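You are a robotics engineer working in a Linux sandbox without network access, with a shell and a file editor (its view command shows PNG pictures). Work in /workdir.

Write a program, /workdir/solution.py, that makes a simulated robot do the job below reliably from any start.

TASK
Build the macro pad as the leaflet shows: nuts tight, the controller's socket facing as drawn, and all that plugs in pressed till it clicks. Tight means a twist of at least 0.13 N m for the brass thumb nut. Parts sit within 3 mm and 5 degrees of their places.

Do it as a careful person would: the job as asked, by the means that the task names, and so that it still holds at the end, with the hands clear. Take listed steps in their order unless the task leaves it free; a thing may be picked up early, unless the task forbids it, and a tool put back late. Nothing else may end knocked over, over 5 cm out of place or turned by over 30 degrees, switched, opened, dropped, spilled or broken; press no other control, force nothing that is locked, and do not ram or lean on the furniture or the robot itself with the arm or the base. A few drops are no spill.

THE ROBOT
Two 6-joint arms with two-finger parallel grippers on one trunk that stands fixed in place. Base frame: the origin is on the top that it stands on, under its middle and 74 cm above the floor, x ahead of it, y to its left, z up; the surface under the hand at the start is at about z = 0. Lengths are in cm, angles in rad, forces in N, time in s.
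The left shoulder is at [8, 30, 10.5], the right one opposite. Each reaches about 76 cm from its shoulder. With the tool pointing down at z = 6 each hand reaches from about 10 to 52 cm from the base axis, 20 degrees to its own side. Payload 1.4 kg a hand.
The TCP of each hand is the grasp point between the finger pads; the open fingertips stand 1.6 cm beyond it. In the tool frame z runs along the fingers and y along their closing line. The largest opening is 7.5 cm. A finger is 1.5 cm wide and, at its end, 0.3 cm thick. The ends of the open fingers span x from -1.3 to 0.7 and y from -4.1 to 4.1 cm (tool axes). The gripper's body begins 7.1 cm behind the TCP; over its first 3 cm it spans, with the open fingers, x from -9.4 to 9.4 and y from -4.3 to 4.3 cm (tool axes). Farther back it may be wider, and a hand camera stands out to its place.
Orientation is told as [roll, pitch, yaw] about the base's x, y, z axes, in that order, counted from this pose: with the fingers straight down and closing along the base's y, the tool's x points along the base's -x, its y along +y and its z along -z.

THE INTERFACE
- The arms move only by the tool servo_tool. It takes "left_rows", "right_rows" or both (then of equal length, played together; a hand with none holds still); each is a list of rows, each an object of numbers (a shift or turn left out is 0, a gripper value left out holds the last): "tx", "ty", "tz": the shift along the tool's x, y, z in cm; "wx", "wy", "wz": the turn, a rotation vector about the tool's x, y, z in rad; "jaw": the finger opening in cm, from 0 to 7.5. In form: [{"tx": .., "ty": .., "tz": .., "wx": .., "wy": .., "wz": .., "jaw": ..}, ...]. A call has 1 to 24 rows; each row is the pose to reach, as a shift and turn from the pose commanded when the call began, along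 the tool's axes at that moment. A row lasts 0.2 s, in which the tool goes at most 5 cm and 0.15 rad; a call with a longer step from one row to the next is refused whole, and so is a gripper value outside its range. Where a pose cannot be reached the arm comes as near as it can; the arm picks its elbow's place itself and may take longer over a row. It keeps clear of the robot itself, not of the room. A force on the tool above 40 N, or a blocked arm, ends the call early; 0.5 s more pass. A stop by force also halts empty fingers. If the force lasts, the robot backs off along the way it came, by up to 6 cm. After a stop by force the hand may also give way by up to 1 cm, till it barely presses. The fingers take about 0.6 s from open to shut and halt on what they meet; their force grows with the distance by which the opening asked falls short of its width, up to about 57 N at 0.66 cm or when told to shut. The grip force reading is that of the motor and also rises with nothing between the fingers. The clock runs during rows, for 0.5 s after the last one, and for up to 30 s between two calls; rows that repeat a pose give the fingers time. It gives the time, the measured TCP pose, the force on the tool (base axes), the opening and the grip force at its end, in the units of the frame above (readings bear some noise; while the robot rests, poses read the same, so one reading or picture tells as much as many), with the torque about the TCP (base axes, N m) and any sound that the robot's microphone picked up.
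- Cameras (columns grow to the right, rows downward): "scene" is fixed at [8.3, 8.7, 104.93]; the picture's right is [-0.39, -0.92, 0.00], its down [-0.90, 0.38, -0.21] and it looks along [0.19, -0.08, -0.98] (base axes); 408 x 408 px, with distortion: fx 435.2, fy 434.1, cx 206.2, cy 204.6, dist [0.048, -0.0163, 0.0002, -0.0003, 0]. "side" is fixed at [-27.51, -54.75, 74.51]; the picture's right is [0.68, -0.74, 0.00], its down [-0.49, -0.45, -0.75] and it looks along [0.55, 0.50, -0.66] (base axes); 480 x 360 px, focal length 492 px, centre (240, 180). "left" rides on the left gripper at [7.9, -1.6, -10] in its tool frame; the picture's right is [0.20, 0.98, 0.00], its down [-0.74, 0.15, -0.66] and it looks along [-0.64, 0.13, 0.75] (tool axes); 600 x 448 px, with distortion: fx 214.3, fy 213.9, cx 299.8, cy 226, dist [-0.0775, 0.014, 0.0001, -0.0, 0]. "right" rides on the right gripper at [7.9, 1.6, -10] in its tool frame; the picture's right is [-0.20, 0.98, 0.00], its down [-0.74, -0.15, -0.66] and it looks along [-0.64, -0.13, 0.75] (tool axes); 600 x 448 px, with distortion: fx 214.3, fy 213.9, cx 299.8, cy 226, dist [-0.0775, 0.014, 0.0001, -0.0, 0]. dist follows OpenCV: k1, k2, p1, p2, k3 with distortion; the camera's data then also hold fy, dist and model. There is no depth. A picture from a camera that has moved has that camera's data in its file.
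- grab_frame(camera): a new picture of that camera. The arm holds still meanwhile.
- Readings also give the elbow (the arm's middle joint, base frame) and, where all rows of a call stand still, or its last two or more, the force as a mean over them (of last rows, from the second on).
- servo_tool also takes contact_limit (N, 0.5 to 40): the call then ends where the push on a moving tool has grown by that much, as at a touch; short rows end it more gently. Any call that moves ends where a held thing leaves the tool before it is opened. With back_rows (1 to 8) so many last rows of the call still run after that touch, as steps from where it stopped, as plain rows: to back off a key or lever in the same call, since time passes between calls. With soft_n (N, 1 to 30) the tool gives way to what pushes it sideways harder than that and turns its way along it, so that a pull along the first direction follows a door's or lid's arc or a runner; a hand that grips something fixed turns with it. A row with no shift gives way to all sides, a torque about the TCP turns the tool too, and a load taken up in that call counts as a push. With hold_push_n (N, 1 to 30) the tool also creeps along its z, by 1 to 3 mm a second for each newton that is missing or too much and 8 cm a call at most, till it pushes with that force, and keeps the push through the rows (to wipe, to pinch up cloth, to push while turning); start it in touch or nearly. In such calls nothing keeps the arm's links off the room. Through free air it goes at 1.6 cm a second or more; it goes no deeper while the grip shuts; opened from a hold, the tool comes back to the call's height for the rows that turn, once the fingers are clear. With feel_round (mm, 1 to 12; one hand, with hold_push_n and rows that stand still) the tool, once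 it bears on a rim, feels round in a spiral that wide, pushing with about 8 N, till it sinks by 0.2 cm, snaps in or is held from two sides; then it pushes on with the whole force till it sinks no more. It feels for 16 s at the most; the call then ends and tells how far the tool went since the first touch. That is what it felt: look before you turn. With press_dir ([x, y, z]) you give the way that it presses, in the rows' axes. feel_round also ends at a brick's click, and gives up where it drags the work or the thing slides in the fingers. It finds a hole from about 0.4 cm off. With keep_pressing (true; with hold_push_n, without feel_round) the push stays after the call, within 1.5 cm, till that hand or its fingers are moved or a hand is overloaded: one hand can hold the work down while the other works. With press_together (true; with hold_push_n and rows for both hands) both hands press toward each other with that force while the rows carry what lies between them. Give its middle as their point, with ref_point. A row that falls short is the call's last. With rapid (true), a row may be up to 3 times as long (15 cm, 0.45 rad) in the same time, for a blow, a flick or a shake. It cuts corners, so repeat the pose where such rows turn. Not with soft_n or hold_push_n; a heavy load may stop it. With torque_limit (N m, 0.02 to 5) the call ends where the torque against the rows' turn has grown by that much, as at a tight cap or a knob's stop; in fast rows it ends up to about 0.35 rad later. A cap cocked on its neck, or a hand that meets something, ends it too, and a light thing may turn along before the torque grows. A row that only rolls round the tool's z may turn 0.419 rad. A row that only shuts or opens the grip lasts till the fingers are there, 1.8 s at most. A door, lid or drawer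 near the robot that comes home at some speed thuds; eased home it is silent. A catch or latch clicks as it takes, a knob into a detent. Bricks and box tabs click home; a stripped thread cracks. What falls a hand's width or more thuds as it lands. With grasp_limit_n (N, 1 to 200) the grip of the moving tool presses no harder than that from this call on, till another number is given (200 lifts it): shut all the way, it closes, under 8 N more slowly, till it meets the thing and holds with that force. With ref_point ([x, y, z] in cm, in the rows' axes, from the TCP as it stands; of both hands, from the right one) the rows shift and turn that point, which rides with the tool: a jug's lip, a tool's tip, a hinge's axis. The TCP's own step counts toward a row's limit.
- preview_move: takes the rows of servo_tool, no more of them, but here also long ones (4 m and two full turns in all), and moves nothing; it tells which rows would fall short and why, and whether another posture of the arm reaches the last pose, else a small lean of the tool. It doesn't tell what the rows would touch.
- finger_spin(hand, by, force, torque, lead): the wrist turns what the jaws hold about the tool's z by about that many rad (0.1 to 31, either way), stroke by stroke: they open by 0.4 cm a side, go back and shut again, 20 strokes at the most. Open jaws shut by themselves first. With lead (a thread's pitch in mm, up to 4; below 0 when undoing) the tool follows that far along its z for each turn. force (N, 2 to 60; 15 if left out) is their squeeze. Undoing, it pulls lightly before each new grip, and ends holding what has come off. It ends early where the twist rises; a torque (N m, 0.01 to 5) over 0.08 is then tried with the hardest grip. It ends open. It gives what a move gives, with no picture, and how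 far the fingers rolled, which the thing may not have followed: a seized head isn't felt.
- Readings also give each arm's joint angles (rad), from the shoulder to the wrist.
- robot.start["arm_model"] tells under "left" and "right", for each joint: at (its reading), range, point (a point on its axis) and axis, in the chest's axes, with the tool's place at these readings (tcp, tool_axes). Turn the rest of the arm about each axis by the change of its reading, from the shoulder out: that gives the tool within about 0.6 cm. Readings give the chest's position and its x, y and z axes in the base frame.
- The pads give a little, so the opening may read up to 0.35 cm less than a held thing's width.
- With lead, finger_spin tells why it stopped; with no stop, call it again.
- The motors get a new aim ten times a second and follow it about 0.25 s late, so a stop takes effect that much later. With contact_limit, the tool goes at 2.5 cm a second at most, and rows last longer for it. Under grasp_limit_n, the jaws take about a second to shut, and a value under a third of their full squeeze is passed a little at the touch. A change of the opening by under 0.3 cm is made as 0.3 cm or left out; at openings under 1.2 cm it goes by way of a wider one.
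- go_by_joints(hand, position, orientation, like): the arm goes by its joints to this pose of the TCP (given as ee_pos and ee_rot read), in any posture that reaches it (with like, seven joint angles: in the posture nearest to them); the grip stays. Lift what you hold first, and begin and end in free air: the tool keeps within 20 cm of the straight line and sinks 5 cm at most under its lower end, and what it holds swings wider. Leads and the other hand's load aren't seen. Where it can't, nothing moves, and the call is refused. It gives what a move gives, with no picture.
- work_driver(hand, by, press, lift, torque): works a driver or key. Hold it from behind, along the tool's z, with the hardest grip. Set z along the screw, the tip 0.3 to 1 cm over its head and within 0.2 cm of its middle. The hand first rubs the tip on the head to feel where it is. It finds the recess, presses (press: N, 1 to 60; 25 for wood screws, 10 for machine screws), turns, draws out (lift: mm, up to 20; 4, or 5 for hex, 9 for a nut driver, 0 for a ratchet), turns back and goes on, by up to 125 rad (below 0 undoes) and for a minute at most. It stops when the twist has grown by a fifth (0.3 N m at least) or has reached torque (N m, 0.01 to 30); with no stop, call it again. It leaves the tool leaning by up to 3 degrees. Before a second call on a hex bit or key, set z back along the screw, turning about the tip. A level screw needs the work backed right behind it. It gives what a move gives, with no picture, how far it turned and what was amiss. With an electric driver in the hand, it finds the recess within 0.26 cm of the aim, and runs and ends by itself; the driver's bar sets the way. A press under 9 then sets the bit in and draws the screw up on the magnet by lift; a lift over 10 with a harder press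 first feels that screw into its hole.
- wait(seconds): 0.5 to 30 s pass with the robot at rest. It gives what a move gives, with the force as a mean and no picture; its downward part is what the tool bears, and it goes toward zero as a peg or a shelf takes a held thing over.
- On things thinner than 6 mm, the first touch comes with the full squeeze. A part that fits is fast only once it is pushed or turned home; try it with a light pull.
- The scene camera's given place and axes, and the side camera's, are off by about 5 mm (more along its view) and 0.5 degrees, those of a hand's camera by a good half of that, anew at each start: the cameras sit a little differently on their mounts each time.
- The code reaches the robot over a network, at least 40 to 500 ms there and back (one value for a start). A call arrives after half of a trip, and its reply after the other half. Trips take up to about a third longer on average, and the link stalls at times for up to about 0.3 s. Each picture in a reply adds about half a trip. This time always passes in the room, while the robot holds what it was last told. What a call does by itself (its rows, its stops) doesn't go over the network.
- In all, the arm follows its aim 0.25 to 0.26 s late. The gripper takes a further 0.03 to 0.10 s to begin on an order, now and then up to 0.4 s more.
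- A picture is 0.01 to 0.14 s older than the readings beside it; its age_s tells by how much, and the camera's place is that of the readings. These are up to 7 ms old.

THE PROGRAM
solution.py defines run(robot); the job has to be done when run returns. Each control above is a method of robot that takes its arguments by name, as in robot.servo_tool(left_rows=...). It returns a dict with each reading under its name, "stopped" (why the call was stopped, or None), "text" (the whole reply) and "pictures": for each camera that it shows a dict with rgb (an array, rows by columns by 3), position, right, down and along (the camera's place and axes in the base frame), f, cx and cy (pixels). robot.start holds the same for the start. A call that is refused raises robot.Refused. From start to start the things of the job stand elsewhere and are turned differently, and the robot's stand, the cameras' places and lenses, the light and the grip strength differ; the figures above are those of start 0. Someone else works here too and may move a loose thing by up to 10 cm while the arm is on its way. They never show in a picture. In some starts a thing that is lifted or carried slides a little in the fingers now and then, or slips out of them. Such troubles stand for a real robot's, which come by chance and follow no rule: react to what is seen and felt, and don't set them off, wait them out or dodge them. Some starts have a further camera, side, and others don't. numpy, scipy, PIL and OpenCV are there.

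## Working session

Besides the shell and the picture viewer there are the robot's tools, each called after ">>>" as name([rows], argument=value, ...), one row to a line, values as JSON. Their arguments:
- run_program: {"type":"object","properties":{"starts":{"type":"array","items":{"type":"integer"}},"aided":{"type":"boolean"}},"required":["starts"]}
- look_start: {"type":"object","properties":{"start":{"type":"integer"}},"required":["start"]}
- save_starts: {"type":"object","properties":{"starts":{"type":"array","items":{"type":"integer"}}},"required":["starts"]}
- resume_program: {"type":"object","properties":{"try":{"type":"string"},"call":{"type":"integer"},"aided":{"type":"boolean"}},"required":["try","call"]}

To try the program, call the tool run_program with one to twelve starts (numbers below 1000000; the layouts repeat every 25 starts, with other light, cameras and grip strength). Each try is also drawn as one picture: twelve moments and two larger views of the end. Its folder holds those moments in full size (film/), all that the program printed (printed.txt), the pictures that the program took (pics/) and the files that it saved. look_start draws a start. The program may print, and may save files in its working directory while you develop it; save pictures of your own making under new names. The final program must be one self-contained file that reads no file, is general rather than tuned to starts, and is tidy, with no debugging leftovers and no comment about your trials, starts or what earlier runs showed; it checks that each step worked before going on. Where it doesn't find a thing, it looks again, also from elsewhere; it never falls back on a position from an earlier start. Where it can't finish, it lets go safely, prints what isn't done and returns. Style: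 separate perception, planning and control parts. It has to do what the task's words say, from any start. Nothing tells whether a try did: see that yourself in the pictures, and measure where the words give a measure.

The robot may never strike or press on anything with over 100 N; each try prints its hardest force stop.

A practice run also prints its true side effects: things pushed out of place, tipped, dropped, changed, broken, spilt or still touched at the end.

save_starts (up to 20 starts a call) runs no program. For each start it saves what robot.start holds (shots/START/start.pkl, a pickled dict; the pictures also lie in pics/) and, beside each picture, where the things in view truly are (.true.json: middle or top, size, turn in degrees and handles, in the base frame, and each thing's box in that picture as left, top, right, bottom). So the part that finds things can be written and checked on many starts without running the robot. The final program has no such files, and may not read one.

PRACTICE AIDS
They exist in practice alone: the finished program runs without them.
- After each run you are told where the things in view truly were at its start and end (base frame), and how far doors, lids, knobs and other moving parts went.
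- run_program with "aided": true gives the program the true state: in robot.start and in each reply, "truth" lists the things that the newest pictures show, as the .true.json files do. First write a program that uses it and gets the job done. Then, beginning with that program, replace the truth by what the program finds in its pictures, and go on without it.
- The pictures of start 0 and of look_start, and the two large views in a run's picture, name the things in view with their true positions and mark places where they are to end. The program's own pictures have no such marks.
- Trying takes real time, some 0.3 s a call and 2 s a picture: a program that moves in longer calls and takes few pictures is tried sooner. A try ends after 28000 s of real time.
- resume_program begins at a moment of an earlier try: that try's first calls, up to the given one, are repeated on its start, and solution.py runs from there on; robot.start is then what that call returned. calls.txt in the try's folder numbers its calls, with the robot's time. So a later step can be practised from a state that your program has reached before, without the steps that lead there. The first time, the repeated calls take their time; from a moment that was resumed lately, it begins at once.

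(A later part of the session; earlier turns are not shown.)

```bash
cd /workdir; cat src/60_arm* src/65_handler*
```

```text
# ================================================================ control: one arm

ROW_KEYS = ("tx", "ty", "tz", "wx", "wy", "wz")


class Trouble(Exception):
    """A step did not work."""


class Arm:
    """One arm, moved to true poses of its hand."""

    def __init__(self, robot, side):
        self.robot, self.side = robot, side
        self.body = Body(side, robot.start)
        self.other = None
        self.thing = self.grasp = self.held = None      # what it holds, how, and that thing's pose in the hand's frame
        self.clicks = 0                                 # how many have been heard during its moves
        self.table_colour = TABLE_RGB
        self._note(robot.start)

    def _note(self, reply):
        self.reading, self.opening = read_pose(reply, self.side), reply[self.side + "_width"]

    @property
    def hand(self):
        return self.body.hand(self.reading)

    @property
    def load(self):
        return carry_balls(self.held, self.thing.balls) if self.thing else NO_LOAD

    def grips(self):
        """Whether the fingers stand as far apart as they do on the thing of its grasp."""
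        return abs(self.opening - self.grasp.width) < 0.25

    def balls(self):
        joints = self.body.joints(self.reading)
        return np.vstack([self.body.arm_balls(joints), self.body.hand_balls(joints),
                          carry_balls(self.hand, finger_balls(self.opening))])

    def view_of(self, picture):
        balls = np.vstack([self.body.arm_balls(self.body.joints(self.reading)), self.other.balls(), MAST])
        view = View(picture, self.body, self.reading, self.opening, balls, self.table_colour)
        self.table_colour = view.table
        return view

    def look(self):
        return self.view_of(self.robot.grab_frame(camera=self.side)["pictures"][self.side])

    def play(self, rows, **options):
        """Plays rows; True if a limit on the torque ended them."""
        try:
            reply = self.robot.servo_tool(**{self.side + "_rows": rows}, **options)
        except self.robot.Refused as refusal:
            raise Trouble(f"a move was refused: {refusal}")
        self._note(reply)
        self.clicks += any("heard" in line and ("snap" in line or "click" in line) for line in reply["text"].splitlines())
        if self.thing and not self.grips():
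            raise Trouble(f"the {self.thing.name} has slipped")
        if reply["stopped"] and not ("torque_limit" in options and "torque" in reply["stopped"]):
            raise Trouble(reply["stopped"])
        return bool(reply["stopped"])

    def _row(self, reading, jaw):
        row = dict(zip(ROW_KEYS, twist_of(inverse(self.reading) @ reading).tolist()))
        return row if jaw is None else dict(row, jaw=float(jaw))

    def follow(self, hands, jaw=None, stride=4.2, **options):
        """Moves the hand through these poses; the fingers go to the jaw once it has reached the first."""
        steps, last = [], self.reading
        for index, goal in enumerate(map(self.body.reading_for, hands)):
            gap = twist_of(inverse(last) @ goal)
            count = math.ceil(max(norm(gap[:3]) / stride, norm(gap[3:]) / 0.146, 0.5))
            steps += [(blend(last, goal, (i + 1) / count), jaw if index else None) for i in range(count)]
            last = goal
        while steps:
            gap = twist_of(inverse(self.reading) @ steps[0][0])
            count = math.ceil(max(norm(gap[:3]) / 4.9, norm(gap[3:]) / 0.148))
            steps[:0] = [(blend(self.reading, steps[0][0], i / count), None) for i in range(1, count)]
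            count = next((i for i, (step, _) in enumerate(steps[:24]) if norm(turn_vector(inverse(self.reading) @ step)) > 3.0), 24)
            batch, steps = steps[:count], steps[count:]
            self.play([self._row(*step) for step in batch], **options)
            if norm(self.reading[:3, 3] - batch[-1][0][:3, 3]) > 4:
                raise Trouble("the arm did not get there")

    def miss(self, hand, lever=3.0):
        """How far the hand is from a pose, counting a turn by what it does at the lever's end."""
        gap = twist_of(inverse(self.hand) @ hand)
        return math.hypot(norm(gap[:3]), lever * norm(gap[3:]))

    def settle(self, hand, within=0.12, lever=3.0, tries=3):
        """Corrects the hand's pose till it is near enough."""
        for _ in range(tries):
            if self.miss(hand, lever) > within:
                self.follow([hand], stride=1.5)

    def set_jaw(self, opening, **options):
        self.play([{"jaw": float(opening)}], **options)

    def press(self, force):
        """Goes straight down till the hand pushes with this force."""
        self.play([{}] * 4, hold_push_n=force, press_dir=(-self.hand[2, :3]).tolist())

    def nudge(self, shifts):
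        """Shifts the hand's aim, one row for each shift (base axes, all from the present aim)."""
        self.play([dict(zip(ROW_KEYS, (self.hand[:3, :3].T @ shift).tolist())) for shift in np.array(shifts, float)])

    def twirl(self, place, yaw, jaw, step, **options):
        """Sets the fingers, then turns the upright hand at a place to a yaw; True if a limit on the torque ended that."""
        start = hand_yaw(self.hand)
        turn = wrapped(yaw - start)
        hands = [tool_pose(place, start + turn * share) for share in np.linspace(0, 1, math.ceil(abs(turn) / step) + 1)[1:]]
        pause = [] if jaw is None else [{"jaw": jaw}] * 3
        return self.play(pause + [self._row(self.body.reading_for(hand), None) for hand in hands], **options)


# ================================================================ control: finding, taking and carrying

HOVER = 6.5      # the grasp point's height for a close look at a small part


class Handler:
    """Finds things, takes them and puts them down."""

    def __init__(self, robot):
        self.right, self.left = self.arms = Arm(robot, "right"), Arm(robot, "left")
        self.right.other, self.left.other = self.left, self.right
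        self.scene = Scene([arm.body for arm in self.arms])
        self.room = Room(self.scene)
        self.planner = Planner(self.room, [arm.body for arm in self.arms])
        self.first_views = [arm.view_of(robot.start["pictures"][arm.side]) for arm in self.arms]
        self.tours = itertools.count()

    def arm_with(self, body):
        return next(arm for arm in self.arms if arm.body is body)

    def travel(self, arm, goal, jaw=None):
        way = route(self.room, arm.body, arm.hand, goal, max(arm.opening, jaw or 0), arm.load, arm.other.balls())
        if way is None:
            raise Trouble("there is no clear way")
        arm.follow(way, jaw)

    def park(self, arm):
        hand = self.room.parking(arm.body)
        if arm.miss(hand) > 4:
            self.travel(arm, hand, WIDE_OPEN)

    def look(self, arm):
        """A new view, from which the scene and the pose of what the hand holds are brought up to date."""
        view = arm.look()
        if arm.thing:
            seen = in_hand(view, arm.thing, view.hand @ arm.held)
            view.shows_load = seen is not None
            if view.shows_load:
                arm.held = inverse(view.hand) @ seen
            view.mask_solid(carry(view.hand @ arm.held, arm.thing.corners))
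        self.scene.add(view)
        return view

    def tour(self, look, near=None, views=()):
        """Views of the kit's part of the table, or of what is near a place, taken with both hands in turn."""
        survey, views = Survey(self.room, self.first_views[0].lens, next(self.tours), near), list(views)
        for view in views:
            survey.add(view)
        for arm, most in ((self.left, 5), (self.right, 11)):
            if survey.concerns(arm.body):
                if arm is self.right or not views:
                    self.park(arm.other)
                for _ in range(most):
                    way = survey.next_way(arm.body, arm.hand, arm.other.balls())
                    if way is None:
                        break
                    arm.follow(way, WIDE_OPEN)
                    views.append(look(arm))
                    survey.add(views[-1])
        return views

    def survey(self):
        """The first look round, which also calibrates the arms."""
        def look(arm):
            views.append(arm.look())
            self.scene.table_end = table_end(views)
            return views[-1]

        views = list(self.first_views)
        self.scene.table_end = table_end(views)
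        self.scene.calibrate(self.tour(look, views=views))

    def locate(self, thing):
        """A thing's pose; if that is not known, the thing is sought, first near where it was."""
        scene, near = self.scene, self.scene.last_seen.get(thing)
        if scene.whereabouts(thing) is None and near is not None:
            scene.search(thing, scene.views[-1:], near)
            if scene.whereabouts(thing) is None:
                scene.search(thing, self.tour(self.look, near), near)
        if scene.whereabouts(thing) is None:
            scene.search(thing, self.tour(self.look), None)
        if scene.whereabouts(thing) is None:
            raise Trouble(f"the {thing.name} is not to be seen")
        return scene.whereabouts(thing)

    def take(self, thing, frame, move):
        """Takes a thing as a move says; gives the arm, or None if the thing is not as the move supposed."""
        arm, grasp = self.arm_with(move.body), move.grasp
        self.park(arm.other)
        self.travel(arm, raised(arm.body, frame @ grasp.hand, CRUISE if thing in LAYERS else HOVER), grasp.opening)
        frame = self.scene.confirm(thing, frame, self.look(arm))
        if frame is None:
            return None
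        hand, above, near = (frame @ shifted(z=height) @ grasp.hand for height in (0, 2.6, 1.4))
        self.planner.tried.append(hand)
        arm.grasp = grasp
        arm.follow([above, near], stride=2.0)
        arm.settle(near, 0.1)
        if arm.miss(near) > 0.5:
            raise Trouble(f"the hand does not get to the {thing.name}")
        arm.follow([hand], stride=0.7)
        if arm.hand[2, 3] > hand[2, 3] + 0.6:
            raise Trouble(f"something beside the {thing.name} is in the fingers' way")
        arm.settle(hand, 0.09, tries=2)
        if grasp.touching:
            arm.press(2)
        arm.set_jaw(0, grasp_limit_n=grasp.force)
        if not arm.grips():
            raise Trouble(f"the fingers have missed the {thing.name}")
        arm.thing, arm.held = thing, inverse(grasp.hand)
        arm.held[[0, 2], 3] = (inverse(arm.hand) @ frame)[[0, 2], 3]
        self.scene.lose(thing, frame)
        arm.follow([shifted(z=height) @ arm.hand for height in (0.6, 1.6, 3.4)], stride=1.0)
        self.look(arm)
        return arm

    def let_go(self, arm):
        """Opens the fingers and draws the hand straight up."""
        grasp, arm.thing = arm.grasp, None
        arm.set_jaw(max(grasp.opening, arm.opening), grasp_limit_n=HARDEST)
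        arm.grasp, clear = None, shifted(z=2.5) @ arm.hand
        arm.follow([clear, raised(arm.body, clear, HOVER)], stride=2.0)

    def put_down(self, arm, place):
        thing, hand = arm.thing, place @ inverse(arm.held)
        self.travel(arm, shifted(z=3.5) @ hand)
        arm.settle(shifted(z=1.6) @ hand, 0.3, 9.0)
        arm.follow([shifted(z=0.3) @ hand], stride=0.7)
        arm.press(2)
        self.scene.expect(thing, levelled(arm.hand @ arm.held, thing.rest))
        self.let_go(arm)

    def put_aside(self, thing, frame, move):
        if move is None:
            raise Trouble(f"there is no way to move the {thing.name}")
        arm = self.take(thing, frame, move)
        if arm:
            self.put_down(arm, move.target)

    def uncover(self, thing):
        """A thing's pose, once no loose plate lies on it."""
        for _ in range(4):
            frame, cover = self.locate(thing), self.scene.lying_on(thing) if thing in LAYERS else None
            if cover is None:
                return frame
            frame = self.uncover(cover)
            self.put_aside(cover, frame, self.planner.clearing(cover, frame))
        raise Trouble(f"the {thing.name} is covered")

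    def fetch(self, thing, landings):
        """Takes a thing so that it can go to one of its landings, by way of the table if need be; gives arm and landing."""
        for _ in range(6):
            frame = self.uncover(thing)
            move, final = self.planner.next_move(thing, frame, landings)
            arm = self.take(thing, frame, move) if final else self.put_aside(thing, frame, move)
            if arm:
                return arm, move.target
        raise Trouble(f"the {thing.name} could not be taken")

    def recover(self):
        """Leaves both hands empty and clear of the table, whatever they were doing."""
        for arm in self.arms:
            if arm.thing and arm.grips():
                frame = arm.hand @ arm.held
                move = self.planner.onto_table(arm.thing, frame, [Move(0, arm.body, arm.grasp, None)], lambda place: True)
                self.put_down(arm, move.target if move else self.scene.last_seen[arm.thing])
            elif arm.grasp:
                if arm.thing:
                    self.scene.last_seen[arm.thing] = arm.hand @ arm.held
                self.let_go(arm)
                self.look(arm)
```

```bash
cd /workdir; cat src/70_job* src/40_scene*
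```

```text
# ================================================================ control: the job

TOUCH = 4.0                          # N with which a part is set on its seat
SINK = 0.5                           # how far below a seat's rim the hand aims, to rest on it as lightly
PLUG_FORCES = (14.0, 22.0, 30.0)
SPIN_JAW, NUT_TIPS = 1.4, 2.6        # the fingers' opening for running a nut down, and their ends' height meanwhile
SNUG, TIGHT = 0.08, 0.21             # N m
ATTEMPTS = 5


class Fitter:
    """Feels a small part that an arm holds into its seat."""

    def __init__(self, handler, arm, seat, target):
        self.handler, self.arm, self.seat, self.target = handler, arm, seat, target
        self.pad, self.clicks = handler.scene.pad, arm.clicks

    def offset(self):
        """Where the part is from its seat, in the pad's axes."""
        return carry(inverse(self.pad), (self.arm.hand @ self.arm.held)[:3, 3]) - self.seat.place

    def hand_at(self, across, height):
        return self.pad @ shifted(*across, height) @ self.target @ inverse(self.arm.held)

    def clicked(self):
        return self.arm.clicks > self.clicks

    def sunk(self):
        return self.clicked() or self.offset()[2] < self.seat.rim - min(0.6 * self.seat.drop, 0.28)

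    def touch_rim(self, across):
        """Sets the part down a little beside its seat, where its height is known, and so finds how it lies in the hand."""
        arm, seat = self.arm, self.seat
        clear = PAD_TOP + 0.7 - seat.place[2]
        self.handler.travel(arm, self.hand_at(across, clear))
        self.pad = see_pad(self.handler.scene, self.handler.look(arm))
        arm.settle(self.hand_at(across, clear - 0.5), 0.1)
        arm.follow([self.hand_at(across, seat.rim + 0.3)], stride=0.7)
        arm.press(TOUCH)
        view = self.handler.look(arm)
        self.pad = see_pad(self.handler.scene, view)
        error = self.offset()[2] - seat.rim
        if not (seat.drop > 0.5 and error < -0.35):
            ray = arm.held[:3, 3] - arm.body.camera_in_hand()[:3, 3]
            arm.held = shifted(*ray * error / ray[2]) @ arm.held

    def seek(self, search, hops):
        """Hops about the seat till the part sinks into it; False if it does not."""
        arm, lift = self.arm, 0.4 + min(self.seat.drop, 0.6)
        aim, lags = np.zeros(2), []      # how far the hand's aim has been shifted, and how the part stood from that
        for _ in range(hops):
            if self.sunk():
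                break
            search.missed(self.offset()[:2])
            lags.append(self.offset()[:2] - aim)
            shift = search.best() - np.mean(lags[1:][-3:] or lags, 0) - aim
            aim, across = aim + shift, self.pad[:2, :2] @ shift
            arm.nudge([(0, 0, SINK + lift)] + [(*across, z) for z in (SINK + lift, SINK + lift - 0.1, SINK, SINK / 2, 0, 0)])
            if self.seat.part is KNOB and not self.sunk():
                arm.nudge(list(disc(0.45, 0)[::3]) + [(0, 0, 0)])
        return self.sunk()

    def press_home(self):
        """Presses till the part clicks; False if it does not."""
        for force in PLUG_FORCES:
            if not self.clicked():
                self.arm.press(force)
        self.arm.press(1)
        return self.clicked()


def see_pad(scene, view):
    pad = scene.pad_in(view)
    if pad is None:
        raise Trouble("the pad is not where it was")
    return pad


class Builder:
    """The leaflet's steps."""

    def __init__(self, robot):
        self.handler = Handler(robot)
        self.scene, self.planner = self.handler.scene, self.handler.planner
        self.finds = collections.defaultdict(list)      # layer: how far from their places its seats were found

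    def steps(self):
        steps = [("look round", self.handler.survey, ()), ("set up the base", self.set_up_base, ())]
        steps += [(f"lay the {plate.name}", self.lay, (plate,)) for plate in LAYERS[1:]]
        steps.append(("look for the small parts", self.take_stock, ()))
        for which, seat in zip(("first", "second"), NUT_SEATS):
            steps += [(f"start the {which} nut", self.start_nut, (seat,)), (f"tighten the {which} nut", self.tighten, (seat,))]
        return steps + [(f"plug in the {seat.part.name}", self.plug, (seat,)) for seat in PLUG_SEATS]

    def pad(self):
        self.handler.locate(self.scene.top)
        return self.scene.pad

    def set_up_base(self):
        """Leaves the base where it stands if the hands can work there, and moves it if not."""
        for _ in range(4):
            base = self.handler.uncover(BASE)
            move = self.planner.resiting(base)
            if move is None:
                return self.scene.note_top(BASE, base, self.planner.pad_on(base))
            self.handler.put_aside(BASE, base, move)
            self.handler.look(self.handler.arm_with(move.body))
        raise Trouble("there is no place for the base")

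    def take_stock(self):
        self.scene.take_stock(self.handler.tour(self.handler.look))

    def look_past(self, arm, target):
        """The pad's frame, seen from beside it, since the plate in the hand would hide it."""
        hand, across = self.scene.pad @ target @ inverse(arm.held), self.scene.pad[:3, 1]
        away = np.sign(across @ (hand[:3, 3] - (hand @ arm.body.camera_in_hand())[:3, 3]))
        spots = [raised(arm.body, shifted(*across * away * shift) @ hand, 7.5) for shift in (6, -7.5, 4, -5, 0)]
        self.handler.travel(arm, max(spots, key=lambda spot: min(
            self.handler.room.clearance(arm.body, spot, arm.opening, arm.load, arm.other.balls()), 1.0) + min(spot[2, 3], 7.0)))
        return see_pad(self.scene, self.handler.look(arm))

    def thread(self, arm, target, across):
        """Lowers the plate in the hand over the posts; gives the pad's frame, or None if the plate stays on top of them."""
        plate, pad = arm.thing, self.look_past(arm, target)
        hand, entry = pad @ shifted(*across) @ target @ inverse(arm.held), POST_TOP - LAYER_TOP[plate] + plate.thickness
        arm.follow([raised(arm.body, hand, 7.5), shifted(z=entry + 1.0) @ hand], stride=2.0)
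        arm.settle(shifted(z=entry + 0.6) @ hand, 0.12, 9.0)
        arm.follow([shifted(z=entry - 0.9) @ hand], stride=0.5)
        view = self.handler.look(arm)
        holes = carry(view.hand @ arm.held, [(u, 0, -plate.thickness) for u in (-POST_U, POST_U)])
        return pad if view.shows_load and holes[:, 2].max() < POST_TOP - 0.35 else None

    def lay(self, plate):
        arm, target = self.handler.fetch(plate, self.planner.stack_landings(plate, self.pad()))
        for across in ((0, 0), (0, 0), (0.12, 0), (-0.12, 0), (0, 0.12), (0, -0.12)):
            pad = self.thread(arm, target, across)
            if pad is not None:
                break
        else:
            raise Trouble(f"the {plate.name} does not go over the posts")
        tips = carry(arm.hand, fingertips(arm.opening))[:, 2].min()
        room = min(tips - LAYER_TOP[self.scene.top], (arm.hand @ arm.held)[2, 3] - LAYER_TOP[plate]) - 0.1
        if room > 0.15:
            arm.follow([shifted(z=-room) @ arm.hand], stride=0.5)
        self.scene.last_seen[plate] = pad @ target
        self.handler.let_go(arm)
        if not self.scene.note_laid(plate, pad @ target, pad, self.handler.look(arm)):
            raise Trouble(f"the {plate.name} does not lie flat on the stack")

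    def insert(self, seat, finish):
        """Brings a part into the mouth of its seat, and has the work finished from there."""
        arm, target = self.handler.fetch(seat.part, self.planner.seat_landings(seat, self.pad()))
        fitter, finds = Fitter(self.handler, arm, seat, target), self.finds[seat.layer]
        middle = np.sum(finds + [(0, 0)], 0) / (len(finds) + 1)
        for side in (1, -1, 1):
            fitter.touch_rim(middle + [0, 0.35 * side])
            if fitter.seek(SeatSearch(middle), 14):
                found = fitter.offset()[:2]
                if finish(fitter):
                    finds.append(found)
                    return self.handler.let_go(arm)
        raise Trouble(f"the {seat.part.name} does not go into its seat")

    def plug(self, seat):
        self.insert(seat, Fitter.press_home)

    def start_nut(self, seat):
        def screw_on(fitter):
            arm = fitter.arm
            low, _ = self.planner.stroke(arm.body, seat, fitter.pad)
            arm.press(TOUCH)
            arm.twirl(arm.hand[:3, 3], low, None, 0.14, hold_push_n=TOUCH)
            return True

        self.insert(seat, screw_on)

    def reach_nut(self, arm, seat, yaw):
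        """Sets the open fingers round a nut on its post; gives the grasp point's place."""
        tips = [seat.place[0], 0, NUT_TIPS + FINGERTIP]
        self.handler.travel(arm, tool_pose(carry(self.scene.pad, tips) + 2.2 * UP, yaw), NUT_OPENING)
        place = carry(see_pad(self.scene, self.handler.look(arm)), tips)
        arm.settle(tool_pose(place + 1.7 * UP, yaw), 0.15)
        arm.follow([tool_pose(place, yaw)], stride=0.7)
        return place

    def tighten(self, seat):
        """Runs a nut down in quick strokes, then pulls it tight in slow ones with the hardest grip."""
        pad = self.pad()
        arm = min(self.handler.arms, key=lambda arm: min(self.planner.approaches(arm.body, seat, pad), default=(math.inf,))[0]
                  + 0.02 * distance(arm.hand, pad))
        low, high = self.planner.stroke(arm.body, seat, pad)
        self.handler.park(arm.other)
        snug, pulls = False, 0
        for stroke in range(int(75 / (high - low))):
            if stroke % 6 == 0:
                place = self.reach_nut(arm, seat, high)
            arm.settle(tool_pose(place, high), tries=2)
            if snug:
                arm.set_jaw(0)
                snug = arm.twirl(arm.hand[:3, 3], high - 1.1, None, 0.05, torque_limit=TIGHT)
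                pulls = pulls + 1 if snug else 0
            else:
                snug = arm.twirl(place, low, SPIN_JAW, 0.36, rapid=True, torque_limit=SNUG)
            arm.set_jaw(NUT_OPENING)
            if pulls == 2:
                return arm.follow([shifted(z=2.5) @ arm.hand])
            arm.twirl(place, high, None, 0.36, rapid=True)
        raise Trouble("the nut does not get tight")

    def attempt(self, step, arguments):
        """Does a step, clearing up and trying again after a trouble; gives the last trouble if it never works."""
        trouble = None
        for _ in range(ATTEMPTS):
            try:
                self.handler.recover()
                step(*arguments)
                return None
            except Trouble as latest:
                trouble = latest
        return trouble

    def withdraw(self):
        for arm in self.handler.arms:
            self.handler.park(arm)


def run(robot):
    builder = Builder(robot)
    steps = builder.steps()
    for index, (name, step, arguments) in enumerate(steps):
        trouble = builder.attempt(step, arguments)
        if trouble:
            print(f"Could not {name}: {trouble}.")
            print("Not done:", "; ".join(name for name, _, _ in steps[index:]))
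            break
    else:
        print("The macro pad is built.")
    trouble = builder.attempt(builder.withdraw, ())
    if trouble:
        print(f"Could not withdraw the hands: {trouble}.")
# ================================================================ perception: the whole table

ON_PAD = np.array([0.2, 0.2, 0.05, 0.003, 0.003, 0.01])      # how far the pad may be from where it was last seen


def table_end(views):
    """The y at which the table ends on the right, as far as it has been seen."""
    grid = Grid(1.0, (0, 48), (-110, -28))
    rgb, worth = mosaic(views, grid, 0.0)
    seen = worth > 0.8
    share = (table_like(tones(rgb)) & seen).sum(0) / np.maximum(seen.sum(0), 8)
    bare = np.convolve(share, np.ones(3) / 3, "same") < 0.15
    return float(grid.y[0, np.nonzero(bare[:-1])[0].max(initial=0)] + 2)


class Scene:
    """All that the views have told about the table."""

    def __init__(self, bodies):
        self.atlas = Atlas(bodies)
        self.views = []              # those that tell where the table is bare
        self.marks = {}              # plate: Landmark, for the plates that lie open to view
        self.finds = []              # what looks like loose small parts
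        self.last_seen = {}          # thing: pose, for things that are lost
        self.refuted = collections.defaultdict(list)      # plate: poses at which a close look did not show it
        self.top = None              # the pad's highest layer so far
        self.pad_in_top = None       # the pad's frame, whose origin is the middle of its foot, in that layer's
        self.table_end = -40.0       # y of the table's right edge; other furniture stands beyond it
        self.kit_end = 40.0          # y beyond which things belong to another job
        self.leaflets = np.array([(47.0, y) for y in range(-100, 60, 2)])      # points along the leaflets' feet

    @property
    def pad(self):
        return levelled(self.marks[self.top].frame @ self.pad_in_top, 0)

    def in_kit(self, x, y, slack=0.0):
        return (x > -3) & (x < 62) & (y > self.table_end) & (y < self.kit_end + slack)

    def calibrate(self, views):
        """Finds the arms' errors and the plates in the views of a first survey."""
        self.views, self.atlas.views = list(views), list(views)
        for body in self.atlas.bodies:
            body.mount = shifted(*camera_shift([view for view in views if view.body is body])) @ body.mount
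        for view in views:
            view.update()
            view.mask_robot()
        self.atlas.settle_ties(tie_points(views))
        self.table_end = table_end(views)
        for _ in range(2):
            for plate in (TOP_FRAME, SWITCH_PLATE, BOARD, SPACER, CORK, BASE):
                if plate not in self.marks or not self.marks[plate].sightings:
                    self.marks.pop(plate, None)
                    self.find_plate(plate, views)
                if plate is TOP_FRAME and plate in self.marks:
                    self.kit_end = self.marks[plate].frame[1, 3] + 14
            for plate, mark in self.marks.items():
                sightings = [Sighting(view, plate, mark.frame, 0.3) for view in best_views(views, mark.frame, 12)]
                mark.sightings = [sighting for sighting in sightings if sighting.good]
            self.atlas.settle(4)
        self.take_stock(views)

    def take_stock(self, views):
        """Finds the small parts and the leaflets in the views of a whole survey."""
        self.views, self.finds = list(views), []
        self.find_parts(PARTS, views)
        grid = Grid(1.0, (43, 64), (self.table_end + 2, 50))
        points = grid.points(0.3)
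        blocked = (~self.vacant(points) & (self.heights(points, 1.0) == 0)).astype(np.uint8)
        blocked = cv2.morphologyEx(blocked, cv2.MORPH_CLOSE, np.ones((3, 3)))
        blocked = cv2.morphologyEx(blocked, cv2.MORPH_OPEN, np.ones((9, 15)))
        blocked[-1] = 1
        self.leaflets = np.c_[grid.x[blocked.argmax(0), 0] - 1.0, grid.y[0]]

    def find_plate(self, plate, views, slack=0.0):
        known = [(other, mark.frame) for other, mark in self.marks.items()]
        frame = find_plate(views, plate, lambda x, y: self.in_kit(x, y, slack) & (x < 50), known, self.refuted[plate])
        if frame is not None:
            self.note(plate, turned_like(plate, frame, self.last_seen[plate]) if plate in self.last_seen else frame)

    def find_parts(self, parts, views, near=None):
        def allowed(x, y):
            return self.in_kit(x, y) if near is None else self.in_kit(x, y, 10) & (np.hypot(x - near[0, 3], y - near[1, 3]) < 14)

        for view in views:
            self.mask_pad(view)
        fresh = find_parts(views, sorted({part.shades[0] for part in parts} | ({"black"} if DISPLAY in parts else set())), allowed)
        self.finds = fresh + [old for old in self.finds if all(distance(old.frame, new.frame) > 1.4 for new in fresh)]

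    def search(self, thing, views, near):
        """Looks for a lost thing in these views, near a place or everywhere."""
        if thing in LAYERS:
            self.find_plate(thing, views, 10.0)
        else:
            self.find_parts((thing,), views, near)

    def note(self, plate, frame):
        """Takes a plate as a landmark from now on."""
        heights = (plate.thickness,) if plate is BASE else (plate.thickness, STICK_TOP + plate.thickness)
        self.marks[plate] = Landmark(frame, (LAYER_TOP[plate],) if plate is self.top else heights)
        self.atlas.landmarks.append(self.marks[plate])

    def note_top(self, plate, frame, pad):
        """Takes a plate as the pad's highest layer."""
        self.marks.pop(self.top, None)
        self.top, self.pad_in_top = plate, inverse(levelled(frame, LAYER_TOP[plate])) @ pad
        self.note(plate, frame)

    def note_laid(self, plate, frame, pad, view):
        """Takes a plate as the pad's highest layer if the view shows it at this pose; False if it does not."""
        sighting = Sighting(view, plate, frame, 0.3)
        gap = twist_of(inverse(frame) @ sighting.frame)
        if not sighting.good or norm(gap[:2]) > 0.4 or gap[2] > 0.3 or norm(gap[3:5]) > 0.04:
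            return False
        seen = levelled(sighting.frame, frame[2, 3])
        self.note_top(plate, seen, blend(pad, seen @ inverse(frame) @ pad, 0.5))
        return True

    def expect(self, thing, frame):
        """Notes that a thing has been put at this pose."""
        if thing in LAYERS:
            self.note(thing, frame)
        else:
            self.finds.append(Find(thing, 1.0, frame))

    def lose(self, thing, frame):
        """Forgets that a thing is at this pose."""
        self.last_seen[thing] = frame
        self.marks.pop(thing, None)
        self.finds = [find for find in self.finds if find.part is not thing or distance(find.frame, frame) > 1.4]

    def whereabouts(self, thing):
        """A thing's pose; None if it is not known."""
        if thing in LAYERS:
            return self.marks[thing].frame if thing in self.marks else None
        finds = [find for find in self.finds if find.part is thing]
        return max(finds, key=lambda find: find.score).frame if finds else None

    def confirm(self, thing, frame, view):
        """A thing's pose as a close view shows it; None if it is not where it was thought to be."""
        if thing in LAYERS:
            sighting = Sighting(view, thing, frame, 0.3)
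            if sighting.good and (thing.turns > 1 or facing([view], thing, sighting.frame) > -0.15):
                return sighting.frame
            self.refuted[thing].append(frame)
            self.lose(thing, frame)
            return None
        self.lose(thing, frame)
        self.find_parts((thing,), [view], frame)
        near = [turned_like(thing, find.frame, frame) for find in self.finds if find.part is thing]
        return next((seen for seen in near if norm(twist_of(inverse(frame) @ seen) * [1, 1, 1, 4, 4, 4]) < 1.0), None)

    def add(self, view):
        """Takes in a new view."""
        self.views.append(view)
        self.atlas.views.append(view)
        for plate, mark in self.marks.items():
            if best_views([view], mark.frame, 1):
                sighting = Sighting(view, plate, mark.frame, 0.2)
                if sighting.good:
                    mark.sightings.append(sighting)
        self.atlas.settle(1)
        for old in self.atlas.views[-20:-1]:
            old.forget()
        for old in self.atlas.views[:-20]:
            old.retire()

    def pad_in(self, view):
        """The pad's frame as one view shows it; None if the pad is not where it was."""
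        frame = self.marks[self.top].frame
        fit = Fit([view], self.top, frame, ON_PAD, (6, 4, 3, 2, 2))
        if fit.refuted:
            self.lose(self.top, frame)
            return None
        if fit.good and norm(twist_of(inverse(frame) @ fit.frame) * [1, 1, 0, 0, 0, 8]) > 0.3:
            self.note(self.top, fit.frame)
        return levelled(fit.frame, fit.frame[2, 3]) @ self.pad_in_top

    def mask_pad(self, view):
        if self.top in self.marks:
            view.mask_solid(carry(self.pad, np.vstack([slab(HALF_LENGTH + 0.2, HALF_WIDTH + 0.2, 0, LAYER_TOP[self.top]),
                                                       slab(POST_U + 1, 1.5, PAD_TOP)])))

    def things(self):
        """Each thing whose pose is known, with that pose."""
        best = {part: sorted((find for find in self.finds if find.part is part), key=lambda find: -find.score) for part in PARTS}
        return ([(plate, mark.frame) for plate, mark in self.marks.items()]
                + [(part, find.frame) for part, finds in best.items() for find in finds[:2 if part is NUT else 1]])

    def heights(self, points, margin, but=()):
        """How high the known things, but for these, reach at these points."""
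        tops = np.zeros(points.shape[:-1])
        for thing, frame in self.things():
            if thing not in but:
                inside, above = over(thing, frame, points, margin)
                tops = np.maximum(tops, inside * (PAD_TOP if thing is self.top else points[..., 2] - above + thing.top))
        return tops

    def lying_on(self, plate):
        """The loose plate that lies on this one, if there is any."""
        points = carry(self.marks[plate].frame, [(u, v, 0) for u in np.linspace(-9.8, 9.8, 21) for v in (-2.6, 0, 2.6)])
        for other, mark in self.marks.items():
            inside, above = over(other, mark.frame, points, 0.0)
            if other not in (plate, self.top) and inside.any() and np.median(above[inside]) < 0:
                return other
        return None

    def vacant(self, points):
        """Whether some view sees bare table through each of these points."""
        seen = np.zeros(points.shape[:-1], bool)
        for view in self.views:
            seen |= (sample(view.bare, view.project(points), cv2.INTER_NEAREST, cv2.BORDER_CONSTANT) > 0) & (view.sharpness(points) > 4)
        return seen
```

```bash
cd /workdir; cat src/30_view* ; cat src/34_atlas*
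```

```text
# ================================================================ perception: pictures

TABLE_RGB = np.array([95.0, 105.0, 115.0])      # every picture is balanced to give the table this colour

ROUND = np.linspace(0, 2 * math.pi, 16, endpoint=False)

# A finger, as corners of slices across it: x from, x to, thickness, z.
WIDE_OPEN, FINGERTIP = 7.5, 1.56
FINGER_SLICES = ((-0.55, 0.61, 0.28, FINGERTIP), (-2.53, 0.69, 0.65, -0.9), (-6.2, 0.8, 2.6, -5.3), (-7.0, 0.8, 2.6, -7.0))


def finger_corners(opening, side):
    return np.array([(x, side * (opening / 2 + y), z) for far, near, thick, z in FINGER_SLICES
                     for x in (far, near) for y in (0, thick)])


def box_corners(xs, ys, zs):
    return np.array([(x, y, z) for x in xs for y in ys for z in zs], float)


class Lens:
    def __init__(self, picture):
        self.focal = np.array([picture["f"], picture.get("fy", picture["f"])])
        self.middle = np.array([picture["cx"], picture["cy"]])
        self.bend = np.array(picture.get("dist", [0.0] * 5))[:2]
        self.height, self.width = picture["rgb"].shape[:2]

    def _stretch(self, flat):
        square = np.minimum((flat * flat).sum(-1, keepdims=True), 4.0)
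        return 1 + self.bend[0] * square + self.bend[1] * square ** 2

    def project(self, points):
        """Pixels of points in the camera's frame; what lies behind it lands far outside."""
        flat = points[..., :2] / np.maximum(points[..., 2:], 1e-2)
        return flat * self._stretch(flat) * self.focal + self.middle

    def rays(self, pixels):
        bent = (np.asarray(pixels, float) - self.middle) / self.focal
        flat = bent
        for _ in range(8):
            flat = bent / self._stretch(flat)
        return np.concatenate([flat, np.ones_like(flat[..., :1])], -1)


def sample(image, pixels, method=cv2.INTER_LINEAR, border=cv2.BORDER_REPLICATE):
    """The image's values at pixels of any array shape."""
    grid = np.clip(pixels, -1e4, 1e4).astype(np.float32)
    shape = grid.shape[:-1]
    if grid.ndim != 3:
        grid = grid.reshape(-1, 1, 2)
    return cv2.remap(image, grid, None, method, borderMode=border).reshape(shape + image.shape[2:])


def tones(rgb):
    """Brightness, warmth (red over blue) and greenness, as logarithms; the table's are all 0."""
    r, g, b = np.moveaxis(np.log((rgb + 10) / (TABLE_RGB + 10).astype(np.float32)), -1, 0)
    return np.stack([(r + g + b) / 3, r - b, g - (r + b) / 2], -1)


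def fill_hull(image, pixels, value):
    if len(pixels) > 2:
        corners = np.round(np.clip(pixels, -2000, 2000) * 8).astype(np.int32)
        cv2.fillConvexPoly(image, cv2.convexHull(corners), value, shift=3)


def beside_gripper(lens, body, opening):
    """The pixels of a hand's camera that its own gripper leaves free."""
    to_camera = inverse(body.camera_in_hand())
    solids = [box_corners((-8, -0.1), (-4.7, 4.7), (-6.9, -9.5)), box_corners((-8, -1), (-4, 4), (-9, -15))]
    for side in (-1, 1):
        corners = finger_corners(opening, side)
        solids += [corners[i:i + 8] for i in (0, 4, 8)]
    free = np.ones((lens.height, lens.width), np.uint8)
    for corners in solids:
        fill_hull(free, lens.project(carry(to_camera, corners)), 0)
    return free


class View:
    """A picture of a hand's camera, with the arm's state when it was taken."""

    def __init__(self, picture, body, reading, opening, robot_balls=(), last_table=TABLE_RGB):
        self.body, self.reading, self.opening = body, reading, opening
        self.lens = Lens(picture)
        self.raw = picture["rgb"]
        self.robot_balls = robot_balls
        self.shows_load = False      # whether what the hand holds was made out in it
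        self.update()
        self.mask_robot()
        self.table = self._table_colour(last_table)

    def update(self):
        """Takes up the arm's latest calibration."""
        self.hand = self.body.hand(self.reading)
        self.camera = self.hand @ self.body.camera_in_hand()

    def mask_robot(self):
        self.free = beside_gripper(self.lens, self.body, self.opening)
        self.forget()
        for ball in self.robot_balls:
            middle = carry(inverse(self.camera), ball[:3])
            if middle[2] > 0.3 * ball[3] and norm(middle) > 1.2 * ball[3]:
                first = unit(cross(middle, [1.0, 0.1, 0]))
                second = unit(cross(middle, first))
                rim = middle + ball[3] * (np.outer(np.cos(ROUND), first) + np.outer(np.sin(ROUND), second))
                fill_hull(self.free, self.lens.project(rim[rim[:, 2] > 0.5]), 0)

    def mask_solid(self, corners):
        """Leaves out what a convex thing hides."""
        fill_hull(self.free, self.project(corners), 0)
        self.forget("clearance", "bare")

    def _table_colour(self, last):
        small = cv2.resize(self.raw, None, fx=0.25, fy=0.25, interpolation=cv2.INTER_AREA).astype(float) + 1
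        rgb = small[cv2.resize(self.free, small.shape[1::-1], interpolation=cv2.INTER_NEAREST) > 0]
        blue = np.log(rgb[:, 2] / rgb[:, 0])
        green = np.log(rgb[:, 1]) - np.log(rgb[:, 0] * rgb[:, 2]) / 2
        like = (blue > 0.07) & (blue < 0.42) & (np.abs(green - 0.01) < 0.07) & (rgb[:, 1] > 45)
        if like.mean() < 0.08:
            return last
        counts, bins = np.histogram(blue[like], np.arange(0.07, 0.43, 0.01))
        usual = bins[np.convolve(counts, np.ones(5), "same").argmax()] + 0.005
        return np.median(rgb[like & (np.abs(blue - usual) < 0.03)], 0)

    def rgb(self):
        return cv2.GaussianBlur(self.raw.astype(np.float32), (0, 0), 0.7) * (TABLE_RGB / self.table).astype(np.float32)

    def tones(self):
        return tones(cv2.GaussianBlur(self.rgb, (0, 0), 0.7))

    def clearance(self):
        """Each pixel's distance from the gripper and from the picture's border."""
        framed = cv2.copyMakeBorder(self.free, 1, 1, 1, 1, cv2.BORDER_CONSTANT, value=0)
        return cv2.distanceTransform(framed, cv2.DIST_L2, 3)[1:-1, 1:-1]

    def bare(self):
        """The pixels that show bare table."""
        return cv2.erode((table_like(self.tones) & (self.clearance > 3)).astype(np.uint8), np.ones((2, 2)))

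    def forget(self, *names):
        """Frees the working copies of the picture; they are made again when needed."""
        for name in names or ("rgb", "tones", "clearance"):
            self.__dict__.pop(name, None)

    def retire(self):
        """Frees the picture; only where it shows bare table is kept."""
        self.bare = self.bare
        self.forget("raw", "free", "rgb", "tones", "clearance")

    def project(self, points):
        return self.lens.project(carry(inverse(self.camera), points))

    def shows(self, pixels, margin=2.0):
        return sample(self.clearance, pixels, cv2.INTER_NEAREST, cv2.BORDER_CONSTANT) > margin

    def on_plane(self, pixels, height):
        """Where the rays through these pixels meet a level plane; far away if they do not."""
        rays, eye = self.lens.rays(pixels) @ self.camera[:3, :3].T, self.camera[:3, 3]
        return eye + rays * (height - eye[2]) / np.minimum(rays[..., 2:], -1e-3)

    def sharpness(self, points):
        return level_sharpness(self.lens, self.camera, points)


def finger_rims(opening):
    """Points along the outlines of both fingertips as the hand's camera sees them, and the outlines' directions."""
    points, ways = [], []
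    for side in (-1, 1):
        corners = finger_corners(opening, side)[[7, 3, 2, 0, 4]]
        for start, end, count in zip(corners, corners[1:], (8, 3, 3, 8)):
            points += [start + share * (end - start) for share in np.linspace(0.2, 0.8, count)]
            ways += [side * (end - start)] * count
    return np.array(points), np.array(ways)


def camera_shift(views):
    """How far a hand's camera is from its stated place, judged by where its views show the fingertips."""
    grey = np.median([view.rgb.mean(-1) for view in views], 0).astype(np.float32)
    points, ways = finger_rims(views[0].opening)
    shift = np.zeros(3)

    def seen(local):
        return views[0].lens.project(carry(inverse(views[0].body.mount), local - shift))

    for reach in (9, 7, 4, 2, 2):
        pixels, offsets = seen(points), np.arange(-reach, reach + 0.1, 0.25)
        along = unit(seen(points + 0.01 * ways) - pixels)
        across = np.c_[-along[:, 1], along[:, 0]]
        profiles = sample(grey, pixels[:, None] + across[:, None] * offsets[:, None], cv2.INTER_CUBIC)
        gaps = offsets[np.gradient(profiles, axis=1).argmax(1)]
        effect = np.stack([((seen(points - 1e-3 * axis) - pixels) * across).sum(1) / 1e-3 for axis in np.eye(3)], 1)
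        step = np.zeros(3)
        for _ in range(5):
            weighed = effect.T / ((reach / 6) ** 2 + (gaps - effect @ step) ** 2)
            step = np.linalg.solve(weighed @ effect + np.eye(3) / 0.3 ** 2, weighed @ gaps - shift / 0.3 ** 2)
        shift = shift + step
    return shift


def level_sharpness(lens, camera, points):
    """Pixels per cm with which a camera sees a level surface at these points."""
    local = carry(inverse(camera), points)
    return lens.focal[0] * np.sqrt(np.abs(camera[2, 3] - points[..., 2]) / np.maximum(local[..., 2], 1.0) ** 3)


def table_like(tone):
    """Bare table, shadows included."""
    light, warm, green = np.moveaxis(tone, -1, 0)
    return (np.abs(warm) < 0.085) & (np.abs(green) < 0.055) & (light > -0.6) & (light < 0.4)


class Grid:
    """Cells over the table; rows run along x, columns along y."""

    def __init__(self, step, xs=(-8, 64), ys=(-100, 50)):
        self.step, self.corner = step, np.array([xs[0], ys[0]], float)
        self.x, self.y = np.meshgrid(np.arange(*xs, step), np.arange(*ys, step), indexing="ij")
        self.shape = self.x.shape

    def points(self, height):
        return np.stack([self.x, self.y, np.full(self.shape, float(height))], -1)

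    def pixels(self, points):
        return ((np.asarray(points)[..., :2] - self.corner) / self.step)[..., ::-1]

    def place(self, pixels):
        return np.asarray(pixels, float)[..., ::-1] * self.step + self.corner


def mosaic(views, grid, height):
    """The views' colours on a level plane, each cell from the view that shows it best, and how well."""
    points = grid.points(height)
    rgb, best = np.zeros(grid.shape + (3,), np.float32), np.zeros(grid.shape, np.float32)
    for view in views:
        pixels = view.project(points)
        worth = view.sharpness(points) * view.shows(pixels, 4)
        worth *= (view.camera[2, 3] - height) / np.linalg.norm(points - view.camera[:3, 3], axis=-1)
        better = worth > best
        rgb[better], best[better] = sample(view.rgb, pixels)[better], worth[better]
    return rgb, best


# ================================================================ perception: the arms' errors

TIE_HEIGHT = 1.0
VIEW_NOISE = np.array([0.04] * 3 + [0.0025] * 3)      # what the arm's model leaves open in any one view


def tie_points(views):
    """Corners that two views both show: (view, other view, pixels in the one, pixels in the other)."""
    grid, half, reach = Grid(0.2, (-4, 50), (-90, 50)), 10, 18
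    points, maps = grid.points(TIE_HEIGHT), []
    for view in views:
        pixels = view.project(points)
        clear = view.shows(pixels, 3) & (view.sharpness(points) > 3.5)
        flat = np.clip(sample(view.rgb, pixels), 0, 255).astype(np.uint8) * clear[..., None]
        clear = cv2.erode(clear.astype(np.uint8), np.ones((2 * half + 1,) * 2), borderValue=0)
        strength = sum(cv2.cornerMinEigenVal(np.ascontiguousarray(flat[..., c]), 7) for c in range(3)) * clear
        peaks = np.argwhere((strength == cv2.dilate(strength, np.ones((15, 15)))) & (strength > 1.5e-3))
        maps.append((flat, clear, peaks))
        view.forget()
    ties = []
    for i, j in itertools.combinations(range(len(views)), 2):
        (flat, _, peaks), (other, clear, _), pairs = maps[i], maps[j], []
        for row, column in peaks[clear[tuple(peaks.T)] > 0]:
            top, left = max(row - half - reach, 0), max(column - half - reach, 0)
            patch = flat[row - half:row + half + 1, column - half:column + half + 1]
            score = cv2.matchTemplate(other[top:row + half + reach + 1, left:column + half + reach + 1],
                                      patch, cv2.TM_CCOEFF_NORMED)
            _, best, _, at = cv2.minMaxLoc(score)
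            if best > 0.7 and cv2.circle(score, at, 6, -1, -1).max() < best - 0.08:
                pairs.append([(column, row), (left + at[0] + half, top + at[1] + half)])
        if pairs:
            places = np.insert(grid.place(pairs), 2, TIE_HEIGHT, -1)
            ties.append((views[i], views[j], views[i].project(places[:, 0]), views[j].project(places[:, 1])))
    return ties


class Landmark:
    """A plate that stays where it is while views are taken of it."""

    def __init__(self, frame, rest_heights=()):
        self.frame, self.rest_heights, self.sightings = frame, rest_heights, []


class Atlas:
    """Finds the arms' errors, and the landmarks' poses with them, from what the views agree on."""

    def __init__(self, bodies):
        self.bodies, self.views, self.landmarks = bodies, [], []
        self.size = len(Body.SPREAD)

    def _span(self, view):
        first = self.bodies.index(view.body) * self.size
        return slice(first, first + self.size)

    def _step(self, curvature, slope):
        """Adds what is known of the errors beforehand, and moves them to where all agrees best."""
        count = len(self.bodies) * self.size
        firmness = np.tile(Body.SPREAD ** -2, len(self.bodies))
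        curvature[np.arange(count), np.arange(count)] += firmness
        slope[:count] += firmness * np.concatenate([body.errors for body in self.bodies])
        for index, body in enumerate(self.bodies):      # straight ahead of an arm, its readings are out by millimetres only
            span, ahead = slice(index * self.size, (index + 1) * self.size), np.r_[body.chain.foot + [34, 0], 12]
            effect = (adjoint(shifted(*-ahead)) @ body.error_twists(tool_pose(ahead)))[:3]
            curvature[span, span] += effect.T @ effect / 0.5 ** 2
            slope[span] += effect.T @ (body.hand(tool_pose(ahead))[:3, 3] - ahead) / 0.5 ** 2
        step = -np.linalg.solve(curvature, slope)
        for body, change in zip(self.bodies, step[:count].reshape(-1, self.size)):
            body.errors += change
        for view in self.views:
            view.update()
        return step[count:]

    def settle_ties(self, ties):
        """A first calibration, to a few millimetres."""
        count = len(self.bodies) * self.size
        for scale in (2.0, 1.2, 0.8, 0.5, 0.35, 0.25, 0.2):
            twists = {id(view): view.body.error_twists(view.reading) for view in self.views}
            curvature, slope = np.zeros((count, count)), np.zeros(count)
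            for first, second, *pixels in ties:
                gap, parallax, effect = 0, 0, np.zeros((len(pixels[0]), 2, count))
                for view, seen, sign in zip((first, second), pixels, (1, -1)):
                    spot = view.on_plane(seen, TIE_HEIGHT)
                    lean = (spot - view.camera[:3, 3])[:, :2] / (TIE_HEIGHT - view.camera[2, 3])
                    twist = twists[id(view)]
                    moved = twist[:3] + np.cross(twist[3:].T, spot[:, None]).transpose(0, 2, 1)
                    effect[:, :, self._span(view)] += sign * (moved[:, :2] - lean[:, :, None] * moved[:, 2:])
                    gap, parallax = gap + sign * spot[:, :2], parallax + sign * lean
                firm = np.linalg.inv(scale ** 2 * np.eye(2) + 0.6 ** 2 * parallax[:, :, None] * parallax[:, None])
                firm /= 1 + np.einsum("ni,nij,nj->n", gap, firm, gap)[:, None, None]
                curvature += np.einsum("nia,nib->ab", effect, firm @ effect, optimize=True)
                slope += np.einsum("nia,nij,nj->a", effect, firm, gap)
            self._step(curvature, slope)

    def settle(self, rounds=3):
        """The fine calibration, from the plates' outlines."""
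        count = len(self.bodies) * self.size
        total = count + 6 * len(self.landmarks)
        twists = {id(view): view.body.error_twists(view.reading) for view in self.views}
        for _ in range(rounds):
            curvature, slope = np.zeros((total, total)), np.zeros(total)
            for index, mark in enumerate(self.landmarks):
                own = slice(count + 6 * index, count + 6 * index + 6)
                into_mark = adjoint(inverse(mark.frame))
                for sighting in mark.sightings:
                    firm, pull = sighting.linearised(mark.frame)
                    span, effect = self._span(sighting.view), -into_mark @ twists[id(sighting.view)]
                    curvature[own, own] += firm
                    curvature[own, span] += firm @ effect
                    curvature[span, own] += effect.T @ firm
                    curvature[span, span] += effect.T @ firm @ effect
                    slope[own] += pull
                    slope[span] += effect.T @ pull
                firm, pull = resting(mark.frame, mark.rest_heights)
                curvature[own, own] += firm
                slope[own] += pull
            for mark, step in zip(self.landmarks, self._step(curvature, slope).reshape(-1, 6)):
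                mark.frame = mark.frame @ twisted(step)


def resting(frame, heights):
    """Curvature and slope that draw a plate that is nearly level to the nearest height at which it can rest."""
    gap = np.zeros(6)
    spread = np.array([3.0, 3.0, 3.0, 0.5, 0.5, 0.5])
    if len(heights) and tilt_of(frame) < 0.06:
        lean = frame[:3, :3].T @ UP
        gap[2:5] = min((frame[2, 3] - height for height in heights), key=abs), lean[1], -lean[0]
        spread[2:5] = 0.03, 0.004, 0.002
    firm = np.diag(1 / (spread ** 2 + gap ** 2))
    return firm, firm @ gap
```

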